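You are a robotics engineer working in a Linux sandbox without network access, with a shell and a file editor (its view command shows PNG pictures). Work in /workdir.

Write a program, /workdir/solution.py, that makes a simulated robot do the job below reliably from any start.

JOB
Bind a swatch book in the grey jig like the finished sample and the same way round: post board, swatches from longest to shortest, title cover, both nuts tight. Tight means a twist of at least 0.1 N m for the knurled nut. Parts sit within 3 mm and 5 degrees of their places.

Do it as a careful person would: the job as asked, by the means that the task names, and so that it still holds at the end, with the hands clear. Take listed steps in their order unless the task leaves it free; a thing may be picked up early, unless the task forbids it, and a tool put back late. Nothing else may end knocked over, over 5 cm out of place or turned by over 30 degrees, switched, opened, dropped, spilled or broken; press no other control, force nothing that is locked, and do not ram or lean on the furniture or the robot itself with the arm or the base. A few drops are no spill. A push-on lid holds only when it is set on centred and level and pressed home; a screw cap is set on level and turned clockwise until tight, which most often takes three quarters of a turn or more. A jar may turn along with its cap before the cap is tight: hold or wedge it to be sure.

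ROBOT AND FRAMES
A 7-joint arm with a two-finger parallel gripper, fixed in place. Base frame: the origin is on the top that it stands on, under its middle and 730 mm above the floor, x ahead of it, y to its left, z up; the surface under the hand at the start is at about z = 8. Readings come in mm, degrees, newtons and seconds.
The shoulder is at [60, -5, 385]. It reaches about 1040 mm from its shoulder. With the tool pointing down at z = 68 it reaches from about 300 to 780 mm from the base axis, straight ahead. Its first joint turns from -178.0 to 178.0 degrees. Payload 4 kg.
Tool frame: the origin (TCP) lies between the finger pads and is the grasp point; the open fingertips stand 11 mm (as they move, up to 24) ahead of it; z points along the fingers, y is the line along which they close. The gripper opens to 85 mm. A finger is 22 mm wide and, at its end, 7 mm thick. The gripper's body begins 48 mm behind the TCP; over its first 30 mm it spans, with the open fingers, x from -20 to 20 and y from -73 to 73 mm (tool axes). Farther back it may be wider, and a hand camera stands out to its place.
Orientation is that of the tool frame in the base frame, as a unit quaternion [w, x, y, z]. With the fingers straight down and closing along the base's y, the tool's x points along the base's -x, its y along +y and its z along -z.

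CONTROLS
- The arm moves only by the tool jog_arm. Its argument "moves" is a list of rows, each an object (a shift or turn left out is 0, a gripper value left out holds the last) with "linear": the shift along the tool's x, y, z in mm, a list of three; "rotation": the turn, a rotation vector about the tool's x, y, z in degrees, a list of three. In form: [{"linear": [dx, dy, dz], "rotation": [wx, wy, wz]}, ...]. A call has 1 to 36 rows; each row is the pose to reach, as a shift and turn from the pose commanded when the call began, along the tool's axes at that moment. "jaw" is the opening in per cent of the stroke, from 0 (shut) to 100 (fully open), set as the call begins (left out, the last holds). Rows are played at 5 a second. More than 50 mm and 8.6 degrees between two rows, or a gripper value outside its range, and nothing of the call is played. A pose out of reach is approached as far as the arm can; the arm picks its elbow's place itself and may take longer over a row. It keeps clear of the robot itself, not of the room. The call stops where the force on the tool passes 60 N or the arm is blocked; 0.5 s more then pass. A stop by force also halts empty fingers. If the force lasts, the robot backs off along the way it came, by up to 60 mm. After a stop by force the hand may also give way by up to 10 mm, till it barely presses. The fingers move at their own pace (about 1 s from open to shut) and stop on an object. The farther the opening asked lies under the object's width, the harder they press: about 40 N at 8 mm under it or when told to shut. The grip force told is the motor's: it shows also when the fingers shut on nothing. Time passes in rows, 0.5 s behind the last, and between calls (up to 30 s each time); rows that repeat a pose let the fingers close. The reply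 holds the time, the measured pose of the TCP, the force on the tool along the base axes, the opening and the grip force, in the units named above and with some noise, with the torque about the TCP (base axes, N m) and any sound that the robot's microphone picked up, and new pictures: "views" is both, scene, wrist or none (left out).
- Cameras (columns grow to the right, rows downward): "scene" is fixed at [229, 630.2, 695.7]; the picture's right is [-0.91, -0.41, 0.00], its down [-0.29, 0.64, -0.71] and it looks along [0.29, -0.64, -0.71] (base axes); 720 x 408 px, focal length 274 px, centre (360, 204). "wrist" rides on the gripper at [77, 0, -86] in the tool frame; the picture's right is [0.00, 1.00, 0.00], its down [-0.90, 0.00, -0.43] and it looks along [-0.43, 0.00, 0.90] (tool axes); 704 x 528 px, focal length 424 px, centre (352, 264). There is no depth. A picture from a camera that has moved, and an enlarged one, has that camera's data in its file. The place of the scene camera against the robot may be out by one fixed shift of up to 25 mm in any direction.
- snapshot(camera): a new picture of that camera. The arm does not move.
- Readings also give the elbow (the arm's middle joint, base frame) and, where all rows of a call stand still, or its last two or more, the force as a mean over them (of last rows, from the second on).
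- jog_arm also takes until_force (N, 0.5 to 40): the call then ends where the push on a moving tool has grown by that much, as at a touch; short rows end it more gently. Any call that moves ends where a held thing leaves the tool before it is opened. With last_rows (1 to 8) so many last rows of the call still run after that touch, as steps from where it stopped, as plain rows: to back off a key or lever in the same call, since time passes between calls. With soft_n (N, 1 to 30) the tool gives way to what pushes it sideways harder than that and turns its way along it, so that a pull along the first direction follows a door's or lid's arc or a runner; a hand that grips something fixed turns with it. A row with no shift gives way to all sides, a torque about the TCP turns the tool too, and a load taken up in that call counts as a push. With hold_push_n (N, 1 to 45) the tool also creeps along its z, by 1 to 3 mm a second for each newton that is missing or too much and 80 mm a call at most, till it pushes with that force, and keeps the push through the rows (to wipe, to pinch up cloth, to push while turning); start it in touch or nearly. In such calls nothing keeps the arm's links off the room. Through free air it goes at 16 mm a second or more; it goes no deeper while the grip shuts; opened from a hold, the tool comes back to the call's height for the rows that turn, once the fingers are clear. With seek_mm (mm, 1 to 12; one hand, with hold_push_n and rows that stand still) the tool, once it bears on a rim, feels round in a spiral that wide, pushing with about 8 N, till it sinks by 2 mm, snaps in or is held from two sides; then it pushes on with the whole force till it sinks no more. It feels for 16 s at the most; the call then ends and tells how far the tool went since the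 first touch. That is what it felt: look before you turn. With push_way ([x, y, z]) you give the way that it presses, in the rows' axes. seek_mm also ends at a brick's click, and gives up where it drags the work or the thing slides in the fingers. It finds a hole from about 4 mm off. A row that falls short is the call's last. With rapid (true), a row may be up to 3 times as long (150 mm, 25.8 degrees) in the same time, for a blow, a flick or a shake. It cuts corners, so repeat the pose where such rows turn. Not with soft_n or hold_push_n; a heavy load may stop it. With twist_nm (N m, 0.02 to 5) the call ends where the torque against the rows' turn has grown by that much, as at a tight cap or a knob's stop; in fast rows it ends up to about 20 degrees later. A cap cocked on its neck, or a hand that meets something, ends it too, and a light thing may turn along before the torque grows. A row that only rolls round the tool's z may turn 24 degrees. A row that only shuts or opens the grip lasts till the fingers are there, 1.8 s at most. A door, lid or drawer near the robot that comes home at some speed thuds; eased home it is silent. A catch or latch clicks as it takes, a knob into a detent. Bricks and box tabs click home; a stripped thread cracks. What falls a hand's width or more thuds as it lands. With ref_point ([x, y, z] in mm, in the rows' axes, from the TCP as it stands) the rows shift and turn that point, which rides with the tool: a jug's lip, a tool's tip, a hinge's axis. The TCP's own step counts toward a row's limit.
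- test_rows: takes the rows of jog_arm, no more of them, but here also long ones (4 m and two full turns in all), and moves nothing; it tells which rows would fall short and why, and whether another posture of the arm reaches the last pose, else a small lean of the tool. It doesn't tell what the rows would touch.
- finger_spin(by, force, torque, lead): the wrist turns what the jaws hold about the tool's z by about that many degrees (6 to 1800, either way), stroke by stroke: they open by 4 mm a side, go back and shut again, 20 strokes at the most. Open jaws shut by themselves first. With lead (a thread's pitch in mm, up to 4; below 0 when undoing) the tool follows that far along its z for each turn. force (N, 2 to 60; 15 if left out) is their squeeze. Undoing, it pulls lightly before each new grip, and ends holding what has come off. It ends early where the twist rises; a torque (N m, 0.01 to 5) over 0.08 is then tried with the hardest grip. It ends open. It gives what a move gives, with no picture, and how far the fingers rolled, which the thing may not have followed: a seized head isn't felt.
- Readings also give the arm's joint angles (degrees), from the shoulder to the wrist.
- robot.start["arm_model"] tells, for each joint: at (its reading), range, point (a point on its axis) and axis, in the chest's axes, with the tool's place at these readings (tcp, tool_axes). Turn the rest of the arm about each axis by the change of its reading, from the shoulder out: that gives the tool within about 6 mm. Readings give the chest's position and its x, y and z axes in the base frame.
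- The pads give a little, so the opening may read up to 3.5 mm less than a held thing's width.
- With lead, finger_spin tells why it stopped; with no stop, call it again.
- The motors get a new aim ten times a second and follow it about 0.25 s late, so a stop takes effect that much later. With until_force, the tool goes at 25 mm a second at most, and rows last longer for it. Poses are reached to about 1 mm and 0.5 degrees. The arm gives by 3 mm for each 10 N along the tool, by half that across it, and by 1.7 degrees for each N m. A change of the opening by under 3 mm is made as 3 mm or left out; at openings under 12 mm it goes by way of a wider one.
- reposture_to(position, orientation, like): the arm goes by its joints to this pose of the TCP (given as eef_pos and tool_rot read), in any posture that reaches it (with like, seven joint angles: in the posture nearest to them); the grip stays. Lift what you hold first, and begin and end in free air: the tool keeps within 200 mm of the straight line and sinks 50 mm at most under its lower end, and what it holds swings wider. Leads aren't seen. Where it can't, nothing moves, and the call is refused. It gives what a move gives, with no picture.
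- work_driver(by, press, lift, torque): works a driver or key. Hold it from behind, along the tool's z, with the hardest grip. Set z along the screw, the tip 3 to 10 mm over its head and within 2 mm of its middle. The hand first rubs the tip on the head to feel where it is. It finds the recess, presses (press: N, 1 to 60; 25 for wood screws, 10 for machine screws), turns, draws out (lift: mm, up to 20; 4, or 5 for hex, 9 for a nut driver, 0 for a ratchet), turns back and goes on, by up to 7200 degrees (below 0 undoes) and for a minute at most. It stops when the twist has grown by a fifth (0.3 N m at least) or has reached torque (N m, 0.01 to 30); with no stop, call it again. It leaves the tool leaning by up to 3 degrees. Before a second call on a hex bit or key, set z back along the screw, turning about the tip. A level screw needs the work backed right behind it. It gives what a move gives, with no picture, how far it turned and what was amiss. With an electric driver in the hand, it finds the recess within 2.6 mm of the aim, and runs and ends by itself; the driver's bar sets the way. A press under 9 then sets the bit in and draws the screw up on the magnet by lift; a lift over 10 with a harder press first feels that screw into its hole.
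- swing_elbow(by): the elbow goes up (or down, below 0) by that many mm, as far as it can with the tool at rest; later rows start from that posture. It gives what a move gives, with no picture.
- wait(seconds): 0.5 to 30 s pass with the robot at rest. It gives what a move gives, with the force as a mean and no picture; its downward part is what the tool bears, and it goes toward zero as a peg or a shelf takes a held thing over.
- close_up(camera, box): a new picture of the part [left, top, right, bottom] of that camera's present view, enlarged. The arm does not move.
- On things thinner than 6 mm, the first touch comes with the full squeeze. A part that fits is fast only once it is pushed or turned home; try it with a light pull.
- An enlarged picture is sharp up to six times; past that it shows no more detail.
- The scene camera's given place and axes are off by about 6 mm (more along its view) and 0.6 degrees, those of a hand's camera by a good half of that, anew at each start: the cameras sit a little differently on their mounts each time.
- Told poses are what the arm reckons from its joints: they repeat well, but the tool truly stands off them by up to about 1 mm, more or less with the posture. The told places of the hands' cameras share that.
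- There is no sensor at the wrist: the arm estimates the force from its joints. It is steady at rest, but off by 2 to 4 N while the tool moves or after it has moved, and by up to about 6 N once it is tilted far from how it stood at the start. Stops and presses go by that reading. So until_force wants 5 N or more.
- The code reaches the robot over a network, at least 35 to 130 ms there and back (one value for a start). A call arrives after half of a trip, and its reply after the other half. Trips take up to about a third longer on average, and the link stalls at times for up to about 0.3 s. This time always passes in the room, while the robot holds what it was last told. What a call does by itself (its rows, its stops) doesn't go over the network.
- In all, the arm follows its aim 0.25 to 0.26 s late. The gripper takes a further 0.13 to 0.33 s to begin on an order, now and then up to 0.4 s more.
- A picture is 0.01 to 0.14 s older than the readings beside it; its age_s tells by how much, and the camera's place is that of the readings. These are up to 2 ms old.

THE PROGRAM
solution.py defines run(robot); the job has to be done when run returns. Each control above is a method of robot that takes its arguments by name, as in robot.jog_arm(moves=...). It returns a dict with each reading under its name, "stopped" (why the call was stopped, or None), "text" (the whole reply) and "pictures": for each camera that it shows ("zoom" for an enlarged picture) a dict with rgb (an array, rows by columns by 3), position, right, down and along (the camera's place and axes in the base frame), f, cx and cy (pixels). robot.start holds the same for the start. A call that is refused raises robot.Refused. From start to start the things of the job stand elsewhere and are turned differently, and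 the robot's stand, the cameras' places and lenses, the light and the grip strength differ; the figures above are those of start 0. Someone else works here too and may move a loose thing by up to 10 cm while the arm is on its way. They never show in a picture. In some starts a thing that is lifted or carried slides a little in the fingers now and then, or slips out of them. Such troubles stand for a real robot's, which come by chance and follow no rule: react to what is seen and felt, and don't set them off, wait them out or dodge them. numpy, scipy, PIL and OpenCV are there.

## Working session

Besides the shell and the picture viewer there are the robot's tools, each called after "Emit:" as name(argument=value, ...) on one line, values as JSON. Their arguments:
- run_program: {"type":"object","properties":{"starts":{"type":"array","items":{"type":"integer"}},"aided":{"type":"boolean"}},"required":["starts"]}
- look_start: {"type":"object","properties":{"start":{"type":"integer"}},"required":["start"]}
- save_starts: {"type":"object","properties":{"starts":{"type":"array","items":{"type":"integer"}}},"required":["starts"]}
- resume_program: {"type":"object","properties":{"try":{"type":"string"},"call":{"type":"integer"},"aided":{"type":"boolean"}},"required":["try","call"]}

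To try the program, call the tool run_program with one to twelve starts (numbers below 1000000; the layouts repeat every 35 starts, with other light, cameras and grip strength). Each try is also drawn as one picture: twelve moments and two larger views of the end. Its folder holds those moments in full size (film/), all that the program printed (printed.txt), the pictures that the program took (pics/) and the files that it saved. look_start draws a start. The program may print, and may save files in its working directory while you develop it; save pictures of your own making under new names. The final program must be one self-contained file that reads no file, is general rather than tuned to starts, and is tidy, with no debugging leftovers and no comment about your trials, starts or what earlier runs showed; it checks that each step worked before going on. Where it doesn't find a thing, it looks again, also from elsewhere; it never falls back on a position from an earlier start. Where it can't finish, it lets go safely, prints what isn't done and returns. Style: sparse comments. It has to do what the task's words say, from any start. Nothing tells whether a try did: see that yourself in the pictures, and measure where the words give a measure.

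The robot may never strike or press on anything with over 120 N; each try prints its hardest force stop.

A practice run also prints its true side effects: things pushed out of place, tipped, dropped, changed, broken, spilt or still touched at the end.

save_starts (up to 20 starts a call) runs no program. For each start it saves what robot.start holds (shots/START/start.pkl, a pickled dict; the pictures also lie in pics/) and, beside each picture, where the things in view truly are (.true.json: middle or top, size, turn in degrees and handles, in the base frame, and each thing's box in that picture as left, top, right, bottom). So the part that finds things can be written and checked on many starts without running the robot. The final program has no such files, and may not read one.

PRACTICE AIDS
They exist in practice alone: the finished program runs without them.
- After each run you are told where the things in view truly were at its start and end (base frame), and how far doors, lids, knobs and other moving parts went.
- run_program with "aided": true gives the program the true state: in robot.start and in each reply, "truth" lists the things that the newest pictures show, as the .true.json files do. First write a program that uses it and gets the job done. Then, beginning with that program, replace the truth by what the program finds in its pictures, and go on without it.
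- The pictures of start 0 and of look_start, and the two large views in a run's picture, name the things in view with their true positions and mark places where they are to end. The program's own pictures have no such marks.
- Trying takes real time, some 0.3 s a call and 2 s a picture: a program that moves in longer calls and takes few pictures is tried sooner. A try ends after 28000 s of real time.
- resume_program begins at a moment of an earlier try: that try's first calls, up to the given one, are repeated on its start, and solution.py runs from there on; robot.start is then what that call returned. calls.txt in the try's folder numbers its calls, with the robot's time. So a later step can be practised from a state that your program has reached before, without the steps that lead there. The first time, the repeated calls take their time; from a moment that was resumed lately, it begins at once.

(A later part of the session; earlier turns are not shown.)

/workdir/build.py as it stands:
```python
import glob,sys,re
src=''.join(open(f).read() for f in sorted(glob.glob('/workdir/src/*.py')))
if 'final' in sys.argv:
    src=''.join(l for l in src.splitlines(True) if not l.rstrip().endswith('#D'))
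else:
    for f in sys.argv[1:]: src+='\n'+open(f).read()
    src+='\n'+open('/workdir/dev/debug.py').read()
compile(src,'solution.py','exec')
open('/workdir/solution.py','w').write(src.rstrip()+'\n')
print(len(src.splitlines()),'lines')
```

```bash
cd /workdir; cat src/f_bench.py; sed -n 1,250p src/g_job.py
```

```text
# ---------------------------------------------------------------- what stands where

TRAVEL = 135.0
WORKSPACE = np.array([520.0, 40.0, 0.0])


def first_found(finder, views):
    """Tries each of the views as the one to search in."""
    for k in range(len(views)):
        found = finder(views[k:] + views[:k])
        if found is not None:
            return found
    return None


class Bench:
    """Finds the things on the table and keeps track of them."""

    def __init__(self, robot):
        self.arm = Arm(robot)
        self.centre = WORKSPACE
        self.sample = self.jig = self.book = self.lost = self.overview = None
        self.plates = {}
        self.face_down = False
        self.nuts = []
        # Places where a closer look did not show what was sought.
        self.mirages = []
        self.bound = []
        self.screwed = {}

    def sample_solids(self):
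        return [] if self.sample is None else sample_solids(self.sample)

    def screwed_solids(self):
        return [nut_solid(T) for T in self.screwed.values()]

    def book_solids(self):
        if not self.bound:
            return []
        shape = BOOKS[self.bound[-1]]
        return shape.solids(self.book) + shape.rod_solids(self.book) + self.screwed_solids()

    def plate_solids(self, but=None):
        return [s for name, T in self.plates.items() if name != but
                for s in SHAPES[name].solids(T) + SHAPES[name].rod_solids(T)]

    def obstacles(self, near, plate=None, nut=None):
        solids = self.sample_solids() + JIG.solids(self.jig) + self.book_solids() + self.plate_solids(plate)
        solids += self.arm.ledge + [nut_solid(T) for T in self.nuts if T is not nut]
        return [s for s in solids if clearance(near[None], [s]) < 200]

    def lookouts(self):
        x, y, _ = self.centre
        spots = [((x - 30, y, 440), 0, 25), ((x + 150, y, 300), 0, 25), ((x, y, 260), 80, 0),
                 ((x - 60, y, 230), 0, 0), ((x, y, 260), -80, 0)]
        return [frame(position, down(yaw, pitch)) for position, yaw, pitch in spots]

    def more_lookouts(self):
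        x, y, _ = self.centre
        spots = [((x + 150, y + 110, 240), 20), ((x + 150, y - 110, 240), 20), ((x, y - 110, 240), 10),
                 ((x - 110, y - 110, 240), 0), ((x - 110, y + 130, 240), 0), ((x, y + 130, 240), 10)]
        poses = [frame(position, down(0, pitch)) for position, pitch in spots]
        return [T for T in poses if self.arm.strain(T) < 1]

    def views_around(self):
        """Pictures from over the place where a thing was lost, then from all over the table."""
        self.arm.rise(TRAVEL)
        poses = self.lookouts()[:2] + self.more_lookouts()
        if self.lost is not None:
            near = [frame((*(self.lost[:2, 3] + (dx, 0)), 230), down(0, 15)) for dx in (-20, -70, 60, 130, -130, 190)]
            poses = [T for T in near if self.arm.strain(T) < 0.8][:2] + poses
        for T in poses:
            yield self.arm.look(T, opening=STROKE)

    def reset_posture(self):
        arm, place = self.arm, WORKSPACE + (-40, 0, 330)
        with suppress(Trouble):
            arm.rise(250)
        with suppress(Trouble):
            arm.move(frame(place, arm.aim[:3, :3]), opening=STROKE)
        arm.reposture(frame(place, down(0)))

    def unwind(self):
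        """A wrist that has flipped over has little roll left."""
        if self.arm.cramped or abs(self.arm.joints[4]) > 85:
            self.reset_posture()

    def find_work_area(self):
        arm = self.arm
        x, y, _ = WORKSPACE
        self.reset_posture()
        places = []
        for side in (0, -150, 150):
            view = arm.look(frame((x - 50, y + side, 460), down(0, 25)))
            self.sample = find_sample([view], WORKSPACE, 560)
            fits = [find_plate(name, [view], WORKSPACE, 560, self.sample_solids()) for name in SWATCHES]
            places += [fit.pose[:3, 3] for fit in fits if fit]
            if len(places) >= 4 and np.ptp(places, axis=0)[0] > 250:
                self.centre = (np.min(places, 0) + np.max(places, 0)) / 2 * (1, 1, 0)
                return view
        raise Trouble("the swatches are not to be seen")

    def calibrate(self, views):
        solids, sightings = self.sample_solids(), []
        for name in SWATCHES:
            best = None
            for view in views:
                fit = find_plate(name, [view], self.centre, 420, solids)
                best = fit if fit and (best is None or fit.quality > best.quality) else best
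                if best and best.quality > GOOD:
                    break
            fits = [(v, find_plate(name, [v], best.pose[:3, 3], 70, solids)) for v in views if best]
            sightings += [(name, v, fit.pose) for v, fit in fits if fit and apart(fit.pose, best.pose)[0] < 25]
        agreement = calibrate(self.arm.camera, sightings, solids) if len(sightings) >= 10 else 0
        say("cal", show(self.arm.camera.correction), agreement, len(sightings))  #D
        if agreement < 0.6:
            raise Trouble("the pictures do not agree with each other")
        self.arm.camera.calibrated = True

    def survey(self):
        self.arm.camera = Camera(self.arm.camera.told)
        views = [self.find_work_area()]
        views = [self.arm.look(T) for T in self.lookouts()] + views
        self.sample = first_found(lambda vs: find_sample(vs, self.centre, 480), views)
        self.calibrate(views)
        self.overview = views[0]
        self.sample, self.jig, self.plates, self.nuts = None, None, {}, []
        self.take_stock(views)
        for T in self.more_lookouts():
            if self.sample is None or self.jig is None or len(self.plates) < len(PLATES):
                self.take_stock([self.arm.look(T)] + views)
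        if self.sample is None or self.jig is None:
            raise Trouble("the jig or the sample is not to be seen")
        if self.jig[:3, 0] @ self.sample[:3, 0] < 0:
            self.jig = self.jig @ flat(0, 0, 0, 180)
        self.book = self.jig @ BOARD_IN_JIG
        things = np.array([T[:3, 3] for T in (self.sample, self.jig, *self.plates.values(), *self.nuts)])
        self.arm.ledge = find_ledge(views, self.jig[:3, 3], things)
        say("ledge", [(show(T), low[2]) for T, low, _ in self.arm.ledge[:1]])  #D
        say("jig", show(self.jig), "sample", show(self.sample), "nuts", [show(T)[:3] for T in self.nuts])  #D
        for name, T in self.plates.items(): say(name, show(T))  #D

    def take_stock(self, views):
        """Notes what the views show of the things that are still missing."""
        if self.sample is None:
            self.sample = first_found(lambda vs: find_sample(vs, self.centre, 480), views)
        for name in [name for name in PLATES if name not in self.plates]:
            solids = self.sample_solids() + self.plate_solids()
            fit = first_found(lambda vs: find_plate(name, vs, self.centre, 450, solids, name == BOARD), views)
            if fit:
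                self.plates[name] = fit.pose
        solids = self.sample_solids() + self.plate_solids()
        if self.jig is None:
            self.jig = find_jig(views, self.centre, 220, solids)
        for view in views:
            self.note_nuts([fit.pose for fit in find_nuts(view, self.centre, 520, solids)])

    def note_nuts(self, found):
        self.nuts = found + [T for T in self.nuts if all(apart(T, other)[0] > 15 for other in found)]

    def is_bound(self, pose):
        """Whether what was fitted at this pose is really a part of the book."""
        return bool(self.bound) and clearance(apply(pose, [(0, 0, 1.0)]), BOOKS[self.bound[-1]].solids(self.book)) < -0.3

    def credible(self, name, fit):
        middle = apply(fit.pose, (MIDDLE[name], 0, 0))
        doubted = fit.quality < GOOD and any(norm((middle - place)[:2]) < 45 for place in self.mirages)
        return not (doubted or self.is_bound(fit.pose))

    def sight_plate(self, name, view, centre, radius):
        best = None
        searches = [(False, REST_TOP, 0), (False, 0.0, 0)] + [(True, z, 0) for z in (REST_TOP, 22.0, 38.0, 54.0)]
        for askew, z, roll in searches + [(True, 20.0, roll) for roll in (35, 55)]:
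            fit = find_plate(name, [view], centre, radius, self.sample_solids(), askew, z, roll, name in SWATCHES)
            if fit and self.credible(name, fit) and (best is None or fit.quality > best.quality + 0.04):
                best = fit
            if best and best.quality > GOOD and (askew or name != BOARD):
                break
        return best

    def locate_plate(self, name):
        self.lost = self.plates.pop(name, self.lost)
        for view in self.views_around():
            fit = self.sight_plate(name, view, view.eye * (1, 1, 0), 1.1 * view.eye[2])
            if fit:
                self.plates[name], self.face_down = fit.pose, fit.face_down
                return
        self.mirages = []
        raise Trouble(f"the {name} is not to be seen")

    def sight_nuts(self, view, centre, radius):
        """Looks for loose nuts on the table, the jig and the book; tells whether there are any."""
        posts = [(self.book @ frame((*pin, 0)), (-4, -4, BOOK_TOP), (4, 4, POST_TOP)) for pin in PINS]
        fixed = self.sample_solids() + self.screwed_solids() + posts
        book = self.book_solids()
        fits = find_nuts(view, self.book[:3, 3], 55, fixed, JIG_TOP + BOOK_TOP)
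        fits += find_tipped_nuts(view, self.book[:3, 3], 55, fixed, JIG_TOP + BOOK_TOP)
        for x, level in ((-62, 34), (-87, 24), (-112, 14)):
            fits += find_nuts(view, apply(self.book, (x, 0, 0)), 30, fixed, level + JIG_TOP, leaning=True)
        fits = [fit for fit in fits if 0 < clearance(fit.pose[None, :3, 3], book) < 11.5]
        for level in (0.0, REST_TOP):
            fits += find_nuts(view, centre, radius, fixed + book, level)
            fits += find_tipped_nuts(view, centre, radius, fixed + book, level)
        fits += find_nuts(view, centre, radius, fixed + book, REST_TOP, leaning=True)
        found = []
        # Of the fits on one line of sight the best counts, and a flat one on the table is likeliest.
        for fit in sorted(fits, key=lambda fit: 0.06 * (10 < tilt_of(fit.pose) < 70) + fit.pose[2, 3] / 500 - fit.quality):
            place = fit.pose[:3, 3]
            if (norm((place - centre)[:2]) < 1.5 * radius
                    and all(norm(place - other) > 10 for other in self.mirages)
                    and all(norm(np.cross(unit(place - view.eye), T[:3, 3] - view.eye)) > 12 for T in found)):
                found.append(fit.pose)
        if self.lost is not None:
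            found.sort(key=lambda T: apart(T, self.lost)[0])
        say("nuts seen", *[show(T) for T in found])  #D
        self.note_nuts(found)
        return bool(found)

    def locate_nut(self):
        for view in self.views_around():
            if self.sight_nuts(view, view.eye * (1, 1, 0), 1.1 * view.eye[2]):
                return
        self.mirages = []
        raise Trouble("no loose nut is to be seen")

    def sight_posts(self, view, solids):
        """The book's frame, such that its posts' tips are where this view has them."""
        top = self.bound[-1]
        whole = Fit(BOOKS[top], self.book, [view], firmness((3, 3, 1.5), (0.3, 0.2, 2)), 1.5, solids)
        if whole.score() < 0.4:
            raise Trouble("the book is not as it was left")
        tips = frame((*PINS.mean(0), POST_TOP))
        rough = levelled(whole.pose @ tips, JIG_TOP + POST_TOP) @ inv(tips)
        posts = Fit(POSTS[top], rough, [view], firmness((3, 3, 0.05), (0.02, 0.02, 0.3)), 1.0, solids)
        say("posts", show(inv(self.book) @ rough), round(whole.score(), 2), show(inv(self.book) @ posts.pose), round(posts.score(), 2), posts.count())  #D
        return levelled(posts.pose, JIG_TOP) if posts.score() > 0.55 and apart(posts.pose, rough)[0] < 1.6 else rough


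# ---------------------------------------------------------------- the job

HOVER = 125.0
CARRY = 84.0
TRIES = 10
RECOIL = 2.0
BLOCKED = 40.0
NUT_OPENING = 30.0
NUT_LIFT = 20.0
NUT_DOWN = 2.2
THREAD_START = POST_TOP - 2.6
TWIST = 0.25
TURNING_LEAN = 45.0
CLEAR_OF_MOUNT = 245.0
NUDGES = ((0, 0), (0, 0), (-1.4, 0), (1.4, 0), (0, 1.4), (0, -1.4), (-2.8, 0), (2.8, 0))


def way_up(take, by):
    """Tool poses that lift a thing and keep it from under the robot's mounting plate."""
    aside = frame((max(0.0, CLEAR_OF_MOUNT - take[0, 3]), 0, 0))
    return [raised(take, min(by, 25)), aside @ raised(take, min(by, 45)), aside @ raised(take, by)]


def end_grips(name):
    """Grips near one end of a plate that lean towards the other, each with its drawback."""
    length, grips = PLATES[name][0], []
    for way, inset, lean, ahead in grid([1, -1], [20, 28], [24, 29, 34], [1, -1]):
        tip = (MIDDLE[name] - way * (length / 2 - inset), 0, 11 * np.sin(np.radians(lean)) - 1.5)
        grip = frame(tip, down(0 if way == ahead else 180, ahead * lean))
        grips.append((backed(grip, tip_ahead(WIDTH)), 0.1 * inset + 0.2 * abs(lean - 29)))
    return grips


def tipping(name, grip):
    """Tool poses that bring a plate up to stand on its far edge, and lay it down over that edge.

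    They are given in a frame on that edge. On the way down the plate swivels between the pads.
    """
    length, thickness = PLATES[name]
    by_head = grip[0, 3] > MIDDLE[name]
    tool = inv(flat(HEAD - length * by_head, 0, thickness, 180 * by_head)) @ grip
    pinch = np.array([apply(tool, tip_ahead(WIDTH) * UP)[0] - 7, 0, -thickness / 2])
    arc = [frame(turn("y", angle) @ pinch, turn("y", 96 - 50 * ramp(angle, 112, 168))) @ frame(-pinch) @ tool
           for angle in np.arange(96.0, 169.0, 4.0)]
    return [frame(arc[0][:3, 3] + (40, 0, 50), down(heading(tool)))] + arc


def nut_depth(nut):
    """How far a nut reaches below its middle."""
    tilt = np.radians(tilt_of(nut))
    return NUT_H / 2 * np.cos(tilt) + (NUT_R - 0.2) * np.sin(tilt)


def nut_take(nut, yaw, pitch):
    """The tool's pose for taking a nut, with the fingers' lower corner just above what it lies on."""
    lean = np.sin(np.radians(pitch))
    tip = nut[:3, 3] + turn("z", yaw) @ (11 * lean ** 3, 0, 2.5 + 10 * abs(lean) - nut_depth(nut))
    return backed(frame(tip, down(yaw, pitch)), tip_ahead(2 * NUT_R))


def lowest_finger(grip):
    """How far the fingers stay above the underside of the nut that they hold."""
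    return apply(grip, [(x, 0, tip_ahead(2 * NUT_R)) for x in (-11, 11)])[:, 2].min() + NUT_H / 2


def fit_for_post(grip):
    return -34 < lean_of(grip) < 39 and lowest_finger(grip) > -1.0


class Job(Bench):
    def __init__(self, robot):
        super().__init__(robot)
        self.troubles = (Trouble, robot.Refused, ValueError, cv2.error)
        self.tight = []
        self.way_back = None
        self.takes = []
        self.round = self.misses = 0

    def tried(self, take):
        """The drawback of a grip that is like one that has already been tried."""
        return sum(15 for T in self.takes if apart(T, take)[0] < 10 and apart(T, take)[1] < 35)

    def missed(self, reason):
        self.misses += 1
        raise Trouble(reason)

    def lift(self, by):
        take = self.way_back = self.arm.aim
        self.arm.move(raised(take, 8), *way_up(take, by), step=15)

    def let_go(self, opening):
        self.way_back = None
        self.arm.grip(opening)
        self.arm.move(raised(self.arm.aim, 15), step=8)

    # ------------------------------------------------------------ flat parts

    def plate_grips(self, name):
        """Grips, each with its drawback. A plate that slopes sideways may be taken with the hand upright."""
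        if name == BOARD:
            return [(frame((*PINS[1], 38), down(yaw, pitch)), 0.2 * abs(pitch))
                    for yaw in range(-180, 180, 15) for pitch in (0, -12, 12)]
        if self.face_down:
            return end_grips(name)
        slope = np.degrees(np.arcsin(self.plates[name][2, 1]))
        rolls = -slope * np.array([0, 0.5, 1, 1.3]) if 2.5 < abs(slope) < 25 else [0]
        grips = []
        for shift, pitch, roll in grid([0, 6, -6, 20, -20, 34, -34], range(-40, 41, 4), rolls):
            tip = (MIDDLE[name] + shift, 0, abs(np.sin(np.radians((pitch, roll)))) @ (5, -WIDTH / 2) - 1)
            grips.append((backed(frame(tip, turn("x", roll) @ down(0, pitch)), tip_ahead(WIDTH)),
                          0.1 * abs(pitch) + 0.2 * abs(roll) + 0.05 * abs(shift) + 3 * (abs(shift) > 7)))
        return grips

    def slats(self, view, points, name):
        """The share of the points that lie over a wooden rest, going by the colour beside the plate named."""
        return share([view], "wood", points * (1, 1, 0) + 4 * UP, SHAPES[name].solids(self.plates[name]))

    def choose_grip(self, name, view=None):
        """The best grip, and its drawback."""
        arm, pose = self.arm, self.plates[name]
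        goal = raised(self.book, LEVEL[name])
        solids = self.obstacles(pose[:3, 3], plate=name)
        hand = hand_points(30 if name == BOARD else 66)
        tips = grid(np.linspace(-11, 11, 5), [-39, -34, 34, 39], [tip_ahead(WIDTH)])
        swept = grid(np.linspace(-12, 12, 7), [-41, -36, -31, 31, 36, 41], [tip_ahead(WIDTH)])
        options = []
        for grip, cost in self.plate_grips(name):
            take, put = pose @ grip, (pose if self.face_down else goal) @ grip
            strain = arm.strain(take, backed(take, HOVER), put, raised(put, 60))
            cost += 8 * strain + 100 * (strain > 1) + 0.01 * (abs(arm.roll_of(take)) + abs(arm.roll_of(put)))
            options.append((cost + self.tried(take), grip))

        def surcharge(grip):
            cost = 4 * np.clip(2 - clearance(apply(pose @ grip, hand), solids), 0, 8)
            if name != BOARD:
                shallow = pose @ raised(grip, PLATES[name][1] - 1.2)
                ends = apply(shallow, tips)
                cost += 2 * max(0, -1 - clearance(apply(pose @ grip, tips), [TABLE]))
                cost += BLOCKED * (ends[:, 2].min() < -1 or clearance(np.vstack([ends, apply(shallow, hand)]), solids) < -0.4)
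                if view is not None and ends[:, 2].min() < REST_TOP - 1:
                    cost += np.clip(250 * (self.slats(view, apply(shallow, swept), name) - 0.03), 0, BLOCKED)
            return cost

        cost, grip = cheapest(options, surcharge)
        say("grip", name, show(grip), round(cost, 1))  #D
        return grip, cost

    def drag_clear(self, name, view, again):
        """Draws a plate that cannot be gripped where it lies into the open, under the shut fingers."""
        arm, pose, (length, thickness) = self.arm, self.plates[name], PLATES[name]
        solids = self.obstacles(pose[:3, 3], plate=name)
        middle = apply(pose, (MIDDLE[name], 0, thickness))
        face = apply(pose, grid(np.linspace(HEAD - length, HEAD, 15), np.linspace(-27, 27, 7), [thickness]))
        sides = np.r_[-47:-30:4, 31:48:4]
        stretch = length / 2 if self.face_down else 16
        downhill = pose[:3, 2] * (1, 1, 0)
        steep = tilt_of(pose) > 25
        # A rest may follow the plate, so there the drag is short and light.
        on_rest = tilt_of(pose) < 3 and abs(pose[2, 3] - REST_TOP) < 2
        floor, push, sizes = (REST_TOP, 5.0, [20]) if on_rest else (0.0, 8.0, [25, 40, 60, 85, 110])
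        room = apply(levelled(pose, floor), grid(MIDDLE[name] + np.linspace(-stretch, stretch, 7), sides, [3]))

        def drawback(shift):
            way = np.vstack([face + t * shift for t in (0.25, 0.5, 0.75, 1)])
            end = np.vstack([face * (1, 1, 0) + (floor + 2) * UP, room]) + shift
            wood = 80 * self.slats(view, room + shift, name) + 120 * self.slats(view, way[way[:, 2] < 12], name)
            return (10 * max(0, -clearance(way, solids)) + np.clip(10 - clearance(end, solids), 0, 25)
                    + wood * (not on_rest) + 0.05 * max(0, norm((middle + shift - self.centre)[:2]) - 180))

        shifts = [size * way for size in sizes for way in ring(1.0, 24)]
        shift = cheapest([(0.06 * norm(s) - (90 if steep else 25) * downhill @ unit(s), s) for s in shifts], drawback)[1]
        # Pressing low spares a rest under the plate, but the fingers slide off a slope unless they press high.
        height_cost = -0.6 if steep or again else 0.5
        options = []
        for along, across, roll, pitch in grid([0, -20, 20], range(-18, 19, 6), range(-90, 91, 30), [0, -15, 15, -30, 30]):
            spot = apply(pose, (MIDDLE[name] + along, across, thickness))
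            T = backed(frame(spot, down(arm.bearing(spot) + roll, pitch)), tip_ahead(0))
            strain = arm.strain(T, frame(shift) @ T, raised(T, 60))
            options.append((0.1 * norm(spot - middle) + height_cost * spot[2] + 0.2 * abs(pitch) + 0.01 * abs(roll)
                            + 6 * strain + 100 * (strain > 1), T))
        hand = hand_points(0)
        T = cheapest(options, lambda T: 4 * np.clip(3 - clearance(apply(T, hand), solids), 0, 10))[1]
        say("drag", show(T), shift)  #D
        arm.move(raised(T, max(arm.aim[2, 3] - T[2, 3], 60)), opening=0, hold=4)
        arm.move(raised(T, 32 if steep else 20))
        if arm.feel(raised(T, -12)):
            way = (T[:3, :3].T @ -UP).tolist()
            arm.play(steps(arm.aim, frame(shift) @ arm.aim, 3.2), hold_push_n=push, push_way=way)
            arm.aim = raised(arm.aim, arm.pose[2, 3] - arm.aim[2, 3])
            self.plates[name] = frame(shift) @ pose
        arm.move(raised(arm.aim, 30))
        self.locate_plate(name)

    def refit_loose(self, name, view):
        solids = self.sample_solids() + self.book_solids()
        return refit_plate(name, self.plates[name], view, ASKEW if name == BOARD else LYING, ASKEW, solids, self.face_down)

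    def approach_plate(self, name):
        """Looks at the plate from above till it lies where it was last seen; returns the grip to take."""
        arm, drags = self.arm, 0
        for _ in range(6):
            expected = self.plates[name]
            middle = apply(expected, (MIDDLE[name], 0, 0))
            grip, cost = self.choose_grip(name)
            above = expected @ grip
            if cost >= BLOCKED:
                above = frame(middle + 20 * UP, down(arm.bearing(middle) + np.clip(arm.roll_of(above), -100, 100), 10))
            arm.rise(TRAVEL)
            view = arm.look(backed(above, HOVER), opening=66)
            fit = self.refit_loose(name, view)
            if fit.quality < GOOD:
                other = self.sight_plate(name, view, middle, 130)
                fit = other if other and other.quality > fit.quality else fit
            if fit.quality < FAIR:
                self.mirages.append(middle)
                self.locate_plate(name)
                continue
            say("hover", name, show(fit.pose), round(fit.quality, 2))  #D
            self.plates[name] = fit.pose
            self.face_down = self.round > 0 and untitled(view, fit.pose) if name == COVER else fit.face_down
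            grip, cost = self.choose_grip(name, view)
            if name != BOARD and (cost >= BLOCKED or self.misses >= 2):
                self.takes, self.misses = [], 0
                self.drag_clear(name, view, drags % 2)
                drags += 1
            elif apart(fit.pose, expected)[0] < 6 and apart(fit.pose, expected)[1] < 5:
                return grip
        raise Trouble(f"the {name} cannot be reached")

    def pick_plate(self, name):
        """Takes a swatch by its long edges, or the board by its inner post; returns the grip."""
        arm, thickness = self.arm, PLATES[name][1]
        opening, width, gap = (30.0, 2 * POST_R, 38) if name == BOARD else (66.0, WIDTH, 14)
        grip = self.approach_plate(name)
        take = self.plates[name] @ grip
        self.takes.append(take)
        fit = self.refit_loose(name, arm.look(backed(take, 85), backed(take, gap + 9), opening=opening))
        say("close", name, show(fit.pose), round(fit.quality, 2))  #D
        if fit.quality < 0.3:
            raise Trouble(f"the {name} has moved")
        pose = self.plates[name] = fit.pose if tilt_of(fit.pose) > 1 else levelled(fit.pose, fit.pose[2, 3])
        # The fingertips move ahead as they shut, so the open ones feel that much deeper.
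        reach = tip_ahead(width) - tip_ahead(opening)
        arm.move(backed(pose @ grip, gap))
        take = arm.trimmed(pose @ grip)
        if arm.feel(backed(take, -reach), step=3.0):
            short = max(0.0, reach - RECOIL - offset(take, arm.aim)[2])
            if short > (10 if name == BOARD else thickness - 0.8):
                self.missed(f"something is in the way beside the {name}")
            take = backed(take, short)
```

```bash
cd /workdir; sed -n 250,750p src/g_job.py
```

```text
            take = backed(take, short)
        arm.move(take, free=False)
        arm.grip(max(0.0, width - 5.5))
        if not arm.holds() or abs(arm.opening - width + 0.8) > 2.5:
            self.missed(f"the fingers missed the {name}")
        grip = inv(pose) @ arm.pose
        self.lost = self.plates.pop(name)
        self.lift(max(CARRY - pose[2, 3], 30))
        return grip

    def held_plate(self, name, grip, view):
        """The grip as it is now."""
        firm = firmness(1.0, (1, 1, 2)) if name == BOARD else GRIPPED
        loose = firmness(5, 12) if name == BOARD else SLID
        fit = refit_plate(name, view.tool @ inv(grip), view, firm, loose)
        say("held", name, show(inv(fit.pose) @ view.tool), round(fit.quality, 2))  #D
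        if not self.arm.holds() or fit.quality < 0.3:
            raise Trouble(f"the {name} is not properly in the fingers")
        return inv(fit.pose) @ view.tool

    def free_lane(self, length, poses):
        """A frame on the table with that much room along its x, where the tool poses given in it are easy."""
        arm, solids = self.arm, self.obstacles(self.jig[:3, 3])
        lane = grid(np.linspace(-10, length + 10, 12), range(-45, 46, 15), [4])
        hand = np.vstack([apply(T, hand_points(66)[::5]) for T in poses])
        options = []
        for x, y, way in grid(range(-180, 181, 20), range(-130, 131, 20), range(85, 276, 19)):
            middle = self.jig[:3, 3] + (x, y, 0)
            spot = flat(*middle, arm.bearing(middle) + way) @ frame((-length / 2, 0, 0))
            strain = arm.strain(*[spot @ T for T in poses])
            options.append((8 * strain + 100 * (strain > 1) + 0.02 * np.hypot(x, y), spot))

        def surcharge(spot):
            cost = 3 * np.clip(6 - clearance(apply(spot, lane), solids), 0, 30)
            if cost < 15:
                cost += 3 * np.clip(10 - clearance(apply(spot, hand), solids), 0, 30)
                return cost + 40 * share([self.overview], "wood", apply(spot, lane))
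            return cost + 130

        cost, spot = cheapest(options, surcharge)
        say("lane", show(spot), round(cost, 1))  #D
        return spot

    def turn_over(self, name, grip):
        arm, poses = self.arm, tipping(name, grip)
        spot = self.free_lane(PLATES[name][0], [poses[k] for k in (0, 1, 6, -1)])
        above, on_edge, *arc = [spot @ T for T in poses]
        arm.rise(above[2, 3])
        arm.move(upright(arm.aim), above, raised(on_edge, 45), raised(on_edge, 20), step=25, swing=6)
        self.way_back = None
        arm.feel(raised(on_edge, -20))
        say("foot", arm.aim[2, 3] - on_edge[2, 3])  #D
        arm.play([raised(T, arm.aim[2, 3] - on_edge[2, 3]) for T in arc], until_force=25)
        self.let_go(70)

    def lay_board(self, grip):
        arm = self.arm
        grip = self.held_plate(BOARD, grip, arm.look(raised(self.book, CARRY - JIG_TOP) @ grip, step=25))
        view = arm.look(raised(self.book, 18) @ grip, step=25)
        grip = self.held_plate(BOARD, grip, view)
        fit = refit_jig(self.jig, [view], SHAPES[BOARD].solids(view.tool @ inv(grip)))
        say("jig", show(fit.pose), fit.quality)  #D
        if fit.quality > 0.5 and apart(fit.pose, self.jig)[0] < (12 if self.round else 3):
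            self.jig = levelled(fit.pose if self.round else between(self.jig, fit.pose, 0.5), 0)
            self.book = self.jig @ BOARD_IN_JIG
        arm.move(arm.trimmed(raised(self.book, 10) @ grip), hold=1)
        arm.feel(arm.trimmed(raised(self.book, -1.5) @ grip), step=1.5)
        self.let_go(30)

    def bring_beside(self, name, grip):
        """Carries a plate round the book to its open side; returns the view from there."""
        x, y, _ = (inv(self.book) @ self.arm.aim @ inv(grip))[:3, 3]
        ends = np.clip(x, -195, PLATES[name][0] + 21)
        way = [(ends, 80)] * bool(y < 80 and ends != x) + [(-30, 80), (-30, 62)]
        poses = [self.book @ frame((*place, CARRY - JIG_TOP)) @ grip for place in way]
        return self.arm.look(*[T for T in poses[:-1] if self.arm.strain(T) < 1], poses[-1], step=30)

    def thread(self, name, grip):
        arm = self.arm
        view = self.bring_beside(name, grip)
        grip = self.held_plate(name, grip, view)
        book = self.sight_posts(view, SHAPES[name].solids(view.tool @ inv(grip)))
        arm.move(raised(book, POST_TOP + 18) @ grip, step=20)
        for dx, dy in NUDGES:
            aim = book @ frame((dx, dy, 0))
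            grip = self.held_plate(name, grip, arm.look(raised(aim, POST_TOP + 6) @ grip, step=15))
            arm.move(arm.trimmed(raised(aim, POST_TOP + 3) @ grip), hold=1)
            arm.feel(arm.trimmed(raised(aim, POST_TOP - 6) @ grip), step=1.5)
            view = arm.look(free=False)
            grip = self.held_plate(name, grip, view)
            heights = apply(inv(book) @ view.tool @ inv(grip), np.c_[PINS, (0, 0)])[:, 2]
            say("holes at", heights, show(inv(book) @ view.tool @ inv(grip)))  #D
            if heights.max() < POST_TOP - 3.2:
                break
            arm.move(raised(arm.aim, 10))
        else:
            raise Trouble(f"the {name} does not go onto the posts")
        self.way_back = None
        self.plates[name] = raised(book, LEVEL[name])
        for force in (6.0, 12.0):
            left = (arm.pose @ inv(grip))[2, 3] - JIG_TOP - LEVEL[name]
            if left > 4 or force == 6:
                arm.feel(raised(arm.aim, -left - 0.5), force, step=2.5)
        say("left", (arm.pose @ inv(grip))[2, 3] - JIG_TOP - LEVEL[name])  #D
        self.let_go(66)

    def press(self, point, level):
        """Pushes on the book with shut fingers; tells whether they met it at that level."""
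        arm = self.arm
        arm.rise(110)
        T = self.book @ frame((*point, level + tip_ahead(0)), down(0))
        arm.move(frame((*T[:2, 3], arm.aim[2, 3]), T[:3, :3]), opening=0, hold=5)
        arm.move(raised(T, POST_TOP + 8 - level))
        arm.feel(raised(T, -2), 12.0)
        say("pressed", arm.pose[2, 3] - T[2, 3])  #D
        met = abs(arm.pose[2, 3] - T[2, 3]) < 1.3
        arm.rise(110)
        return met

    def seated(self, name):
        """Looks whether the plate lies in its place, and presses it home if it hangs."""
        goal = raised(self.book, LEVEL[name])
        level, felt = firmness(1.0, 0.5), False
        for again in (False, True, True):
            self.arm.rise(100)
            view = self.arm.look(goal @ frame((MIDDLE[name], 0, 100), down(0, 8)), opening=STROKE)
            # What the fingers have felt at its level need not be seen as exactly.
            fit, slack = refit_plate(name, goal, view, level, level if felt else ASKEW), 1.6 if felt else 1.0
            step = offset(goal, fit.pose) / slack
            say("seated", name, show(inv(goal) @ fit.pose), round(fit.quality, 2))  #D
            if fit.quality * slack > FAIR and norm(step[:2]) < 2.2 and -2.0 < step[2] < 1.6 and tilt_of(fit.pose) < 1.8:
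                if name == BOARD:
                    self.book = levelled(fit.pose, JIG_TOP)
                return True
            if fit.quality < GOOD:
                fit = self.sight_plate(name, view, goal[:3, 3], 100) or fit
            if fit.quality > FAIR and not self.is_bound(fit.pose):
                self.plates[name] = fit.pose
                if not self.in_book(name):
                    return False
            elif again:
                self.plates.pop(name, None)
                return False
            felt = self.press((-57, 0) if name == BOARD else (0, -13), LEVEL[name] + PLATES[name][1])
        return False

    def in_book(self, name):
        pins = apply(inv(self.book) @ self.plates[name], np.c_[PINS, (0, 0)])
        return norm(pins[:, :2] - PINS, axis=1).max() < 3.5 and pins[:, 2].max() < (8 if name == BOARD else POST_TOP)

    def bind(self, name):
        if name not in self.plates:
            self.locate_plate(name)
        if name == BOARD:
            if not self.in_book(name) or self.round:
                self.lay_board(self.pick_plate(name))
        elif not self.in_book(name):
            grip = self.pick_plate(name)
            if self.face_down:
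                self.turn_over(name, grip)
                raise Trouble(f"the {name} lay face down")
            self.thread(name, grip)
        if not self.seated(name):
            raise Trouble(f"the {name} does not lie in its place")
        self.plates.pop(name, None)
        self.bound.append(name)
        self.mirages = []

    # ------------------------------------------------------------ nuts

    def nut_takes(self, nut):
        yaws = self.arm.bearing(nut[:3, 3]) + np.arange(-150, 151, 10)
        if tilt_of(nut) > 10:
            yaws = axis_yaw(nut) + np.array([0, 180])
        return [nut_take(nut, yaw, pitch) for yaw, pitch in grid(yaws, range(-36, 37, 4))]

    def choose_take(self, nut, view=None, takes=None):
        arm, solids = self.arm, self.obstacles(nut[:3, 3], nut=nut)
        hand = hand_points(NUT_OPENING)
        tips = grid(np.linspace(-12, 12, 7), [-24, -20, -16, -13, 13, 16, 20, 24], [tip_ahead(NUT_OPENING) - 4])
        options = []
        for take in takes or self.nut_takes(nut):
            strain = arm.strain(take, backed(take, 60), backed(take, HOVER - 15))
            options.append((6 * strain + 100 * (strain > 1) + 0.25 * abs(lean_of(take)) + 0.01 * abs(arm.roll_of(take))
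                            + self.tried(take), take))

        def surcharge(take):
            cost = 3 * np.clip(4 - clearance(apply(take, hand), solids), 0, 12)
            cost += sum(10 * max(0, 3 - clearance(apply(backed(take, by), hand), solids)) for by in (28, 45, 60))
            return cost + (0 if view is None else 30 * share([view], "wood", apply(take, tips), [nut_solid(nut)]))

        cost, take = cheapest(options, surcharge)
        say("nut take", show(take), round(cost, 1))  #D
        return take

    def pick_nut(self):
        """Takes a loose nut; returns the grip."""
        arm = self.arm
        if self.round or not self.nuts:
            self.locate_nut()
        for _ in range(6):
            expected = self.nuts[0]
            arm.rise(TRAVEL)
            view = arm.look(backed(self.choose_take(expected), HOVER - 15), opening=66)
            self.nuts.pop(0)
            fit = refit_loose_nut(expected, view)
            say("hover nut", show(fit.pose), round(fit.quality, 2))  #D
            if fit.quality > 0.6:
                nut = fit.pose
                self.note_nuts([nut])
                take = self.choose_take(nut, view)
                shallow = apply(raised(take, nut_depth(nut) - 2), hand_points(NUT_OPENING))
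                if tilt_of(nut) < 70 or clearance(shallow, self.obstacles(nut[:3, 3], nut=nut)) > 0.5:
                    return self.take_nut(take)
                self.free_nut(nut)
                continue
            self.lost = expected
            nearby = self.sight_nuts(view, expected[:3, 3], 130)
            self.mirages.append(expected[:3, 3])
            if not nearby:
                self.locate_nut()
        raise Trouble("the nut is not where it was seen")

    def hover_over(self, take, opening):
        above = backed(take, 60)
        self.arm.move(raised(above, max(self.arm.aim[2, 3] - above[2, 3], 0)), above, opening=opening)

    def free_nut(self, nut):
        """Takes a nut that has rolled against something by its faces, and sets it down in the open."""
        arm, solids = self.arm, self.obstacles(nut[:3, 3], nut=nut)
        way = unit(np.cross(nut[:3, 2], UP))
        way = max((way, -way), key=lambda way: clearance(nut[None, :3, 3] + 25 * way, solids))
        yaws = np.degrees(np.arctan2(way[1], way[0])) + np.arange(-30, 31, 15)
        take = self.choose_take(nut, takes=[frame(turn("z", yaw) @ (6, 0, 0)) @ nut_take(nut, yaw + about, pitch)
                                            for yaw, about, pitch in grid(yaws, [0, 180], range(-24, 25, 8))])
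        self.hover_over(take, 26)
        arm.move(backed(take, 28), hold=1)
        arm.feel(arm.trimmed(take), step=2.5)
        arm.grip(NUT_H - 5.5)
        there = frame(40 * way) @ arm.aim
        arm.move(raised(arm.aim, 12), raised(there, 12), step=10)
        arm.feel(there)
        self.let_go(26)
        self.nuts[0] = frame(40 * way) @ nut

    def grasp_nut(self):
        arm = self.arm
        arm.grip(2 * NUT_R - 5.5)
        if not arm.holds() or abs(arm.opening - 19) > 2.5:
            raise Trouble("the fingers missed the nut")

    def take_nut(self, take):
        arm, nut = self.arm, self.nuts[0]
        self.takes.append(take)
        self.hover_over(take, NUT_OPENING + 6)
        fit = refit_loose_nut(nut, arm.look(backed(take, 28)))
        say("close nut", show(fit.pose), round(fit.quality, 2))  #D
        if fit.quality < FAIR:
            self.mirages.append(nut[:3, 3])
            raise Trouble("the nut has moved")
        nut = self.nuts[0] = fit.pose
        yaw = heading(take)
        if tilt_of(nut) > 10:
            yaw += wrap(2 * (axis_yaw(nut) - yaw)) / 2
        take = nut_take(nut, yaw, lean_of(take))
        arm.move(backed(take, 26), opening=NUT_OPENING, hold=2)
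        if arm.feel(arm.trimmed(take), step=2.5) and arm.aim[2, 3] - take[2, 3] > nut_depth(nut) - 1.5:
            raise Trouble("something is in the way beside the nut")
        self.grasp_nut()
        # The nut's frame is set square to the fingers, with z up or else away from the camera.
        axis = turn("z", -yaw) @ nut[:3, 2]
        tipped = (np.degrees(np.arctan2(axis[0], axis[2])) + 135) % 180 - 135
        grip = inv(frame(nut[:3, 3], turn("z", yaw) @ turn("y", tipped))) @ arm.pose
        self.nuts.pop(0)
        self.lift(NUT_LIFT)
        return grip

    def route(self, goal):
        """Tool poses that take a held nut to goal, no higher than the things on the way ask for."""
        arm = self.arm
        hand = hand_points(2 * NUT_R)
        # The wrist may flip over if the hand rolls far while it leans.
        rolls_far = abs(arm.roll_of(goal) - arm.roll_of(arm.aim)) > 50
        way = [arm.aim] + arm.rows_to([upright(arm.aim), upright(goal)] * bool(rolls_far) + [goal], 20)
        height, poses = arm.aim[2, 3], []
        for T, ahead in zip(way, way[1:]):
            solids = self.obstacles(ahead[:3, 3]) + [(frame(REST_TOP * UP), *TABLE[1:])]
            while height < TRAVEL and clearance(apply(raised(ahead, height - ahead[2, 3]), hand), solids) < 12:
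                height += 4
            poses.append(raised(T, height - T[2, 3]))
        return poses + [raised(goal, max(0, height - goal[2, 3])), goal]

    def held_nut(self, grip, view):
        """The grip as it is now, as far as the view can tell."""
        nut, seen = view.tool @ inv(grip), True
        if abs(facing(view, nut)) > 0.3:
            fit = refit_nut(nut, view, firmness((2, 0.3, 1.0), (0.1, 1.0, 0.1)), firmness((8, 0.5, 6), (1, 20, 0.1)))
            nut, seen = fit.pose, fit.quality > 0.35
            say("held nut", show(inv(fit.pose) @ view.tool), round(fit.quality, 2))  #D
        if not (seen and self.arm.holds()):
            raise Trouble("the nut is not properly in the fingers")
        return inv(nut) @ view.tool

    def best_yaw(self, place, *tools):
        """The frame at that place, turned so that the tool poses given in it are easy and clear."""
        solids = self.obstacles(place) + [TABLE]
        hand = np.vstack([apply(T, hand_points(NUT_OPENING)) for T in tools])
        options = []
        for yaw in range(-180, 180, 15):
            spot = flat(*place, yaw_of(self.book) + yaw)
            strain = self.arm.strain(*[raised(spot @ T, by) for T in tools for by in (0, 40)])
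            options.append((6 * strain + 100 * (strain > 1) + 0.01 * abs(self.arm.roll_of(spot @ tools[0])), spot))
        high = hand[hand[:, 2] > 8]
        cost, spot = cheapest(options, lambda spot: 3 * np.clip(6 - clearance(apply(spot, high), solids), 0, 30))
        say("yaw", show(spot), round(cost, 1))  #D
        return spot

    def regrip_nut(self, grip):
        """Sets the nut on the cover, flat or on its side, and swings the loosened fingers round it towards upright."""
        arm, lean = self.arm, lean_of(grip)
        quarters = np.sign(lean) * ((abs(lean) + 35) // 90)
        rest = frame((NUT_R if quarters % 2 else NUT_H / 2) * UP, turn("y", 90 * quarters))
        leans = (-TURNING_LEAN, 0, TURNING_LEAN) if quarters else (0,)
        spot = self.best_yaw(apply(self.book, (0, 8, BOOK_TOP)), rest @ grip, *[nut_take(rest, 0, a) for a in leans])
        nut = spot @ rest
        grip = self.held_nut(grip, arm.look(*self.route(raised(nut, NUT_LIFT) @ grip), step=25, swing=6))
        arm.move(raised(nut, 6) @ grip, step=8)
        arm.feel(arm.trimmed(raised(nut, -1.5) @ grip), step=1.5)
        self.way_back = None
        arm.grip(2 * NUT_R + 6)
        takes = [nut_take(nut, yaw_of(spot), a) for a in np.linspace(lean_of(arm.aim), -TURNING_LEAN * np.sign(quarters), 12)]
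        arm.move(*takes, swing=5)
        arm.move(arm.trimmed(takes[-1]), hold=1)
        self.grasp_nut()
        grip = inv(nut) @ arm.pose
        self.lift(NUT_LIFT)
        return grip

    def set_nut(self, k, grip):
        """Lowers the nut onto the post; returns the grip, and the nut's pose if the thread has caught it."""
        arm = self.arm
        post = self.best_yaw(apply(self.book, (*PINS[k], THREAD_START + NUT_H / 2)), grip)
        tip = POST_TOP - THREAD_START
        view = arm.look(*self.route(raised(post, CARRY - JIG_TOP - THREAD_START) @ grip), step=25)
        grip = self.held_nut(grip, view)
        book = self.sight_posts(view, [nut_solid(view.tool @ inv(grip))] + self.screwed_solids())
        post[:2, 3] = apply(book, (*PINS[k], 0))[:2]
        for dx, dy in NUDGES:
            aim = frame((dx, dy, 0)) @ post
            grip = self.held_nut(grip, arm.look(raised(aim, tip + 5) @ grip, step=15))
            if not fit_for_post(grip):
                return grip, None
            arm.move(arm.trimmed(raised(aim, tip + 2) @ grip), hold=1)
            # A nut that the thread has caught would lift the book with it.
            way_back, self.way_back = self.way_back, None
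            arm.feel(arm.trimmed(raised(aim, -4.5) @ grip), step=1.2)
            view = arm.look(free=False)
            grip = self.held_nut(grip, view)
            nut = view.tool @ inv(grip)
            say("nut at", show(inv(post) @ nut))  #D
            if -2.4 < nut[2, 3] - post[2, 3] < tip - 0.9:
                return grip, nut
            arm.move(raised(arm.aim, 14), step=5)
            self.way_back = way_back
            if nut[2, 3] < post[2, 3]:
                # It slid down the post: the thread only starts from the nut's other face.
                return frame(rotation=turn("y", 180)) @ grip, None
        raise Trouble("the nut does not go onto the post")

    def start_nut(self, k, grip):
        for _ in range(9):
            if fit_for_post(grip):
                grip, nut = self.set_nut(k, grip)
                if nut is not None:
                    self.let_go(NUT_OPENING + 4)
                    return nut
            grip = self.regrip_nut(grip)
        raise Trouble("the thread does not take the nut")

    def sight_screwed(self, k):
        """The pose of the nut on this post, or None if there is none."""
        seat = self.book @ frame((*PINS[k], BOOK_TOP + NUT_H / 2))
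        self.arm.rise(105)
        views = [self.arm.look(seat @ frame((x, 0, 62), down(0)), opening=60) for x in (-45, 0)]
        fit = max((NutFit(raised(seat, z), views, firmness((2, 2, 3), 0.3), 1.0) for z in (0, 2, 4, 6)),
                  key=lambda fit: fit.score("rim"))
        say("screwed", show(inv(seat) @ fit.pose), round(fit.score("rim"), 2))  #D
        return fit.pose if fit.score("rim") > FAIR and norm((fit.pose - seat)[:2, 3]) < 3 else None

    def gap_under(self, nut):
        return nut[2, 3] - NUT_H / 2 - JIG_TOP - BOOK_TOP

    def reach_for(self, nut, roll=0.0):
        arm = self.arm
        T = nut_take(levelled(nut, nut[2, 3] - min(self.gap_under(nut), 0)), arm.bearing(nut[:3, 3]) + roll, 0)
        self.unwind()
        arm.rise(T[2, 3] + 22)
        arm.move(raised(T, 22), opening=NUT_OPENING + 4, hold=2)
        arm.move(raised(T, 14))
        if arm.feel(arm.trimmed(T)) and arm.aim[2, 3] > T[2, 3] + 3:
            raise Trouble("something is in the way beside the post")

    def run_down(self, nut):
        """Spins the nut until it resists; tells whether it did."""
        self.reach_for(nut)
        for _ in range(2 + int(max(self.gap_under(nut), 0) / 2)):
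            self.arm.spin(1800, TWIST)
            if self.arm.reply["stopped"]:
                return True
        return False

    def take_off(self, nut):
        """Unscrews a nut that does not run down; returns the grip."""
        arm = self.arm
        self.reach_for(nut)
        for _ in range(5):
            arm.spin(-1800, 1.0)
            if arm.holds():
                arm.move(raised(arm.aim, NUT_LIFT), step=5)
                return nut_take(np.eye(4), 0, 0)
            if arm.reply["stopped"]:
                break
        raise Trouble("the nut does not come off the post")

    def screw_on(self, k):
        nut = self.sight_screwed(k) if self.round else None
        for anew in (False, False, True, False):
            was_down = nut is not None and self.gap_under(nut) < NUT_DOWN
            if nut is None or (anew and not was_down):
                nut = self.start_nut(k, self.pick_nut() if nut is None else self.take_off(nut))
            resists = self.run_down(nut)
            self.let_go(NUT_OPENING + 4)
            nut = self.sight_screwed(k)
            # Weak pads slide over a nut that is down before the twist asked for is reached.
            if nut is not None and self.gap_under(nut) < NUT_DOWN and (resists or was_down):
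                self.screwed[k] = nut
                return
        raise Trouble("the nut does not screw down")

    def snug(self, k):
        """Twists with the hardest grip until the pads slide over the knurling."""
        arm = self.arm
        self.reach_for(self.screwed[k], -20)
        arm.grip(0)
        if not arm.holds():
            raise Trouble("the fingers missed the nut")
        arm.move(arm.aim @ flat(0, 0, 0, 50), free=False, swing=3)
        self.let_go(NUT_OPENING + 4)
        self.tight.append(k)

    # ------------------------------------------------------------ the whole

    def recover(self):
        """Puts back what the hand holds, and brings the hand up."""
        arm = self.arm
        arm.aim = arm.pose
        if arm.holds() and self.way_back is not None:
            arm.rise(self.way_back[2, 3] + 70)
            arm.move(*way_up(self.way_back, arm.aim[2, 3] - self.way_back[2, 3])[::-1], step=25)
            arm.feel(self.way_back)
        self.lost = arm.pose
        if arm.holds():
            self.let_go(min(STROKE, arm.opening + 12))
        self.way_back = None
        arm.move(backed(arm.aim, 20), step=10)
        arm.rise(TRAVEL)

    def attempt(self, step, *arguments):
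        self.takes, self.misses = [], 0
        for self.round in range(TRIES):
            try:
                self.unwind()
                return step(*arguments)
            except self.troubles as trouble:
                reason = trouble
                say("TROUBLE", arguments, trouble)  #D
            for _ in range(3):
                with suppress(*self.troubles):
                    self.recover()
                    break
        raise Trouble(reason)

    def work(self):
        self.attempt(self.survey)
        for name in PLATES:
            self.attempt(self.bind, name)
        for step in (self.screw_on, self.snug):
            for k in (0, 1):
                self.attempt(step, k)
        self.arm.move(raised(self.arm.aim, 100))


def run(robot):
    job = Job(robot)
    try:
        job.work()
        print("The swatch book is bound and both nuts are tight.")
    except job.troubles as trouble:
        left = [name for name in PLATES if name not in job.bound] + ["nut"] * (2 - len(job.tight))
        print(f"Stopped because {trouble}. Not done: {', '.join(left)}.")
```

```bash
cd /workdir; cat dev/faults.py; cat dev/debug.py; cat dev/ev.sh; cp -r src src_v3h; python3 build.py dev/faults.py
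```

```text
# practice only: opens the fingers on the way, to exercise the recoveries
FAULT = dict(plate=0.4, nut=0.9, per_part=1, per_nut=2, far=420, seed=7)
class Faulty:
    def __init__(s, robot):
        s._r = robot; s.start = robot.start; s.Refused = robot.Refused; s.last = robot.start; s.jaw = 100; s.left = None; s.was = False
        s.rng = np.random.default_rng(int(robot.start['pictures']['wrist']['rgb'].astype(np.int64).sum()) + FAULT.get('seed', 0)); s.done = {}; s.job = None
    def __getattr__(s, name):
        f = getattr(s._r, name)
        def call(**kw):
            s.last = f(**kw); return s.last
        return call
    def jog_arm(s, **kw):
        job = JOBS[-1] if JOBS else None
        holding = job is not None and job.way_back is not None and s.last['gripper_force'] > 4 and s.last['width'] > 3
        if holding and not s.was:
            nut = len(job.bound) == len(PLATES); key = (len(job.bound), len(job.screwed))
            s.left = None
            if s.done.get(key, 0) < FAULT['per_nut' if nut else 'per_part'] and s.rng.random() < FAULT['nut' if nut else 'plate']:
                s.left = s.rng.uniform(25, FAULT['far']); s.key = key
        s.was = holding
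        s.jaw = kw.get('jaw', s.jaw)
        if holding and s.left is not None and 'until_force' not in kw:
            Ts = [np.eye(4)] + [nudged(np.eye(4), np.r_[m['linear'], np.radians(m['rotation'])]) for m in kw['moves']]
            for k in range(1, len(Ts)):
                s.left -= apart(Ts[k - 1], Ts[k])[0]
                if s.left < 0:
                    s.left = None; s.done[s.key] = s.done.get(s.key, 0) + 1
                    rows = lambda A, Bs: [{'linear': offset(A, B)[:3].tolist(), 'rotation': np.degrees(offset(A, B)[3:]).tolist()} for B in Bs]
                    j = max(0, k - 2)
                    if j: s._r.jog_arm(moves=rows(Ts[0], Ts[1:j + 1]))
                    s._r.jog_arm(moves=rows(Ts[j], Ts[j + 1:k + 2]), jaw=min(100, (s.last['width'] + 6) / 0.852))
                    r = dict(s._r.jog_arm(moves=rows(Ts[0], [Ts[0]] * 3), jaw=s.jaw))
                    r['stopped'] = 'INJECTED the held thing left the tool'; s.last = r
                    return r
        s.last = s._r.jog_arm(**kw); return s.last
JOBS = []
_Job = Job
class Job(_Job):
    def __init__(s, robot):
        super().__init__(Faulty(robot)); JOBS.append(s)
import time as _time, pickle as _pickle
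np.set_printoptions(suppress=True, linewidth=200, precision=2)
_OUT = open("log.txt", "w"); _PICS = []; _T0 = _time.time(); _N = [0]
def show(T): return None if T is None else np.r_[T[:3, 3], Rotation.from_matrix(T[:3, :3]).as_euler('xyz', degrees=True)]
def note(*a): print("   ", *a, file=_OUT, flush=True)
def say(*a): print("##", *a, file=_OUT, flush=True)
def keep(tag, obj): _PICS.append((tag, obj))
class Proxy:
    def __init__(s, robot): s._r = robot; s.start = robot.start; s.Refused = robot.Refused
    def __getattr__(s, name):
        f = getattr(s._r, name)
        def call(**kw):
            r = f(**kw); _N[0] += 1
            opt = {k: (len(v) if k == 'moves' else (round(v, 1) if isinstance(v, float) else v)) for k, v in kw.items() if k not in ('position', 'orientation', 'like')}
            if 'eef_pos' in r:
                print(_N[0], name, opt, 't', r['t'], r['eef_pos'], 'F', r['force'], 'M', r['ft_torque'], 'w', r['width'], r['gripper_force'], 'q', [round(q) for q in r['joint angles']], r['stopped'] or '', file=_OUT, flush=True)
                known = ('t', 'eef_pos', 'tool_rot', 'force', 'mean force', 'ft_torque', 'width', 'gripper_force', 'joint angles', 'elbow', 'chest position', 'chest axes', "joints allow a turn about the tool's z of")
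                extra = [l for l in r['text'].splitlines() if l.split(':')[0] not in known]
                if extra: print('      TEXT', ' | '.join(extra)[:600], file=_OUT, flush=True)
            else: print(_N[0], name, opt, r['text'][:600], file=_OUT, flush=True)
            if r.get('pictures'):
                q = dict(r); q['pictures'] = {c: {k: (cv2.imencode('.png', v)[1] if k == 'rgb' else v) for k, v in p.items()} for c, p in r['pictures'].items()}
                _PICS.append((_N[0], q))
                for t in r.get('truth', []) if isinstance(r.get('truth'), list) else []:
                    key = (t['name'], tuple(t.get('size', ()))); val = (t['centre'], t.get('yaw'), t.get('tilt'), t.get('foot_top_z'))
                    if val not in _SEEN.setdefault(key, []):
                        _SEEN[key] = _SEEN[key][-1 if 'nut' in key[0] else 99:] + [val]; print('      TRUTH', key, val, file=_OUT, flush=True)
            return r
        return call
_SEEN = {}
_run = run
def run(robot):
    import traceback
    try: _run(Proxy(robot))
    except BaseException:
        traceback.print_exc(file=_OUT); print(traceback.format_exc()[-600:])
    finally:
        say('real', round(_time.time() - _T0)); _pickle.dump(_PICS, open('pics.pkl', 'wb'))
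#!/bin/bash
# ev.sh run from to : compact event view between call numbers
awk -v a=$2 -v b=$3 '/^[0-9]+ /{n=$1} n>=a && n<=b' /workdir/runs/$1/log.txt | grep -v "^    plate\|^    nut\|^    jig\|^    sample\|TEXT stopped\|TRUTH ('\(slat\|second\|finished\)" | sed -e "s/jog_arm {'moves': /{/; s/ M \[[^]]*\]//; s/'views': 'wrist'/V/; s/; the commanded pose.*//; s/the force on the tool changed by as much as was asked/force/; s/ q \[[^]]*\]//; s/ t [0-9.]* / /; s/'until_force'/uf/; s/'jaw'/jaw/; s/^ *TRUTH/  T/; s/\.0\([],)]\)/\1/g; s/  */ /g; s/, 'push_way[^]]*\]//" | grep -v "${4:-XXXX}" | cut -c1-150
2196 lines
```

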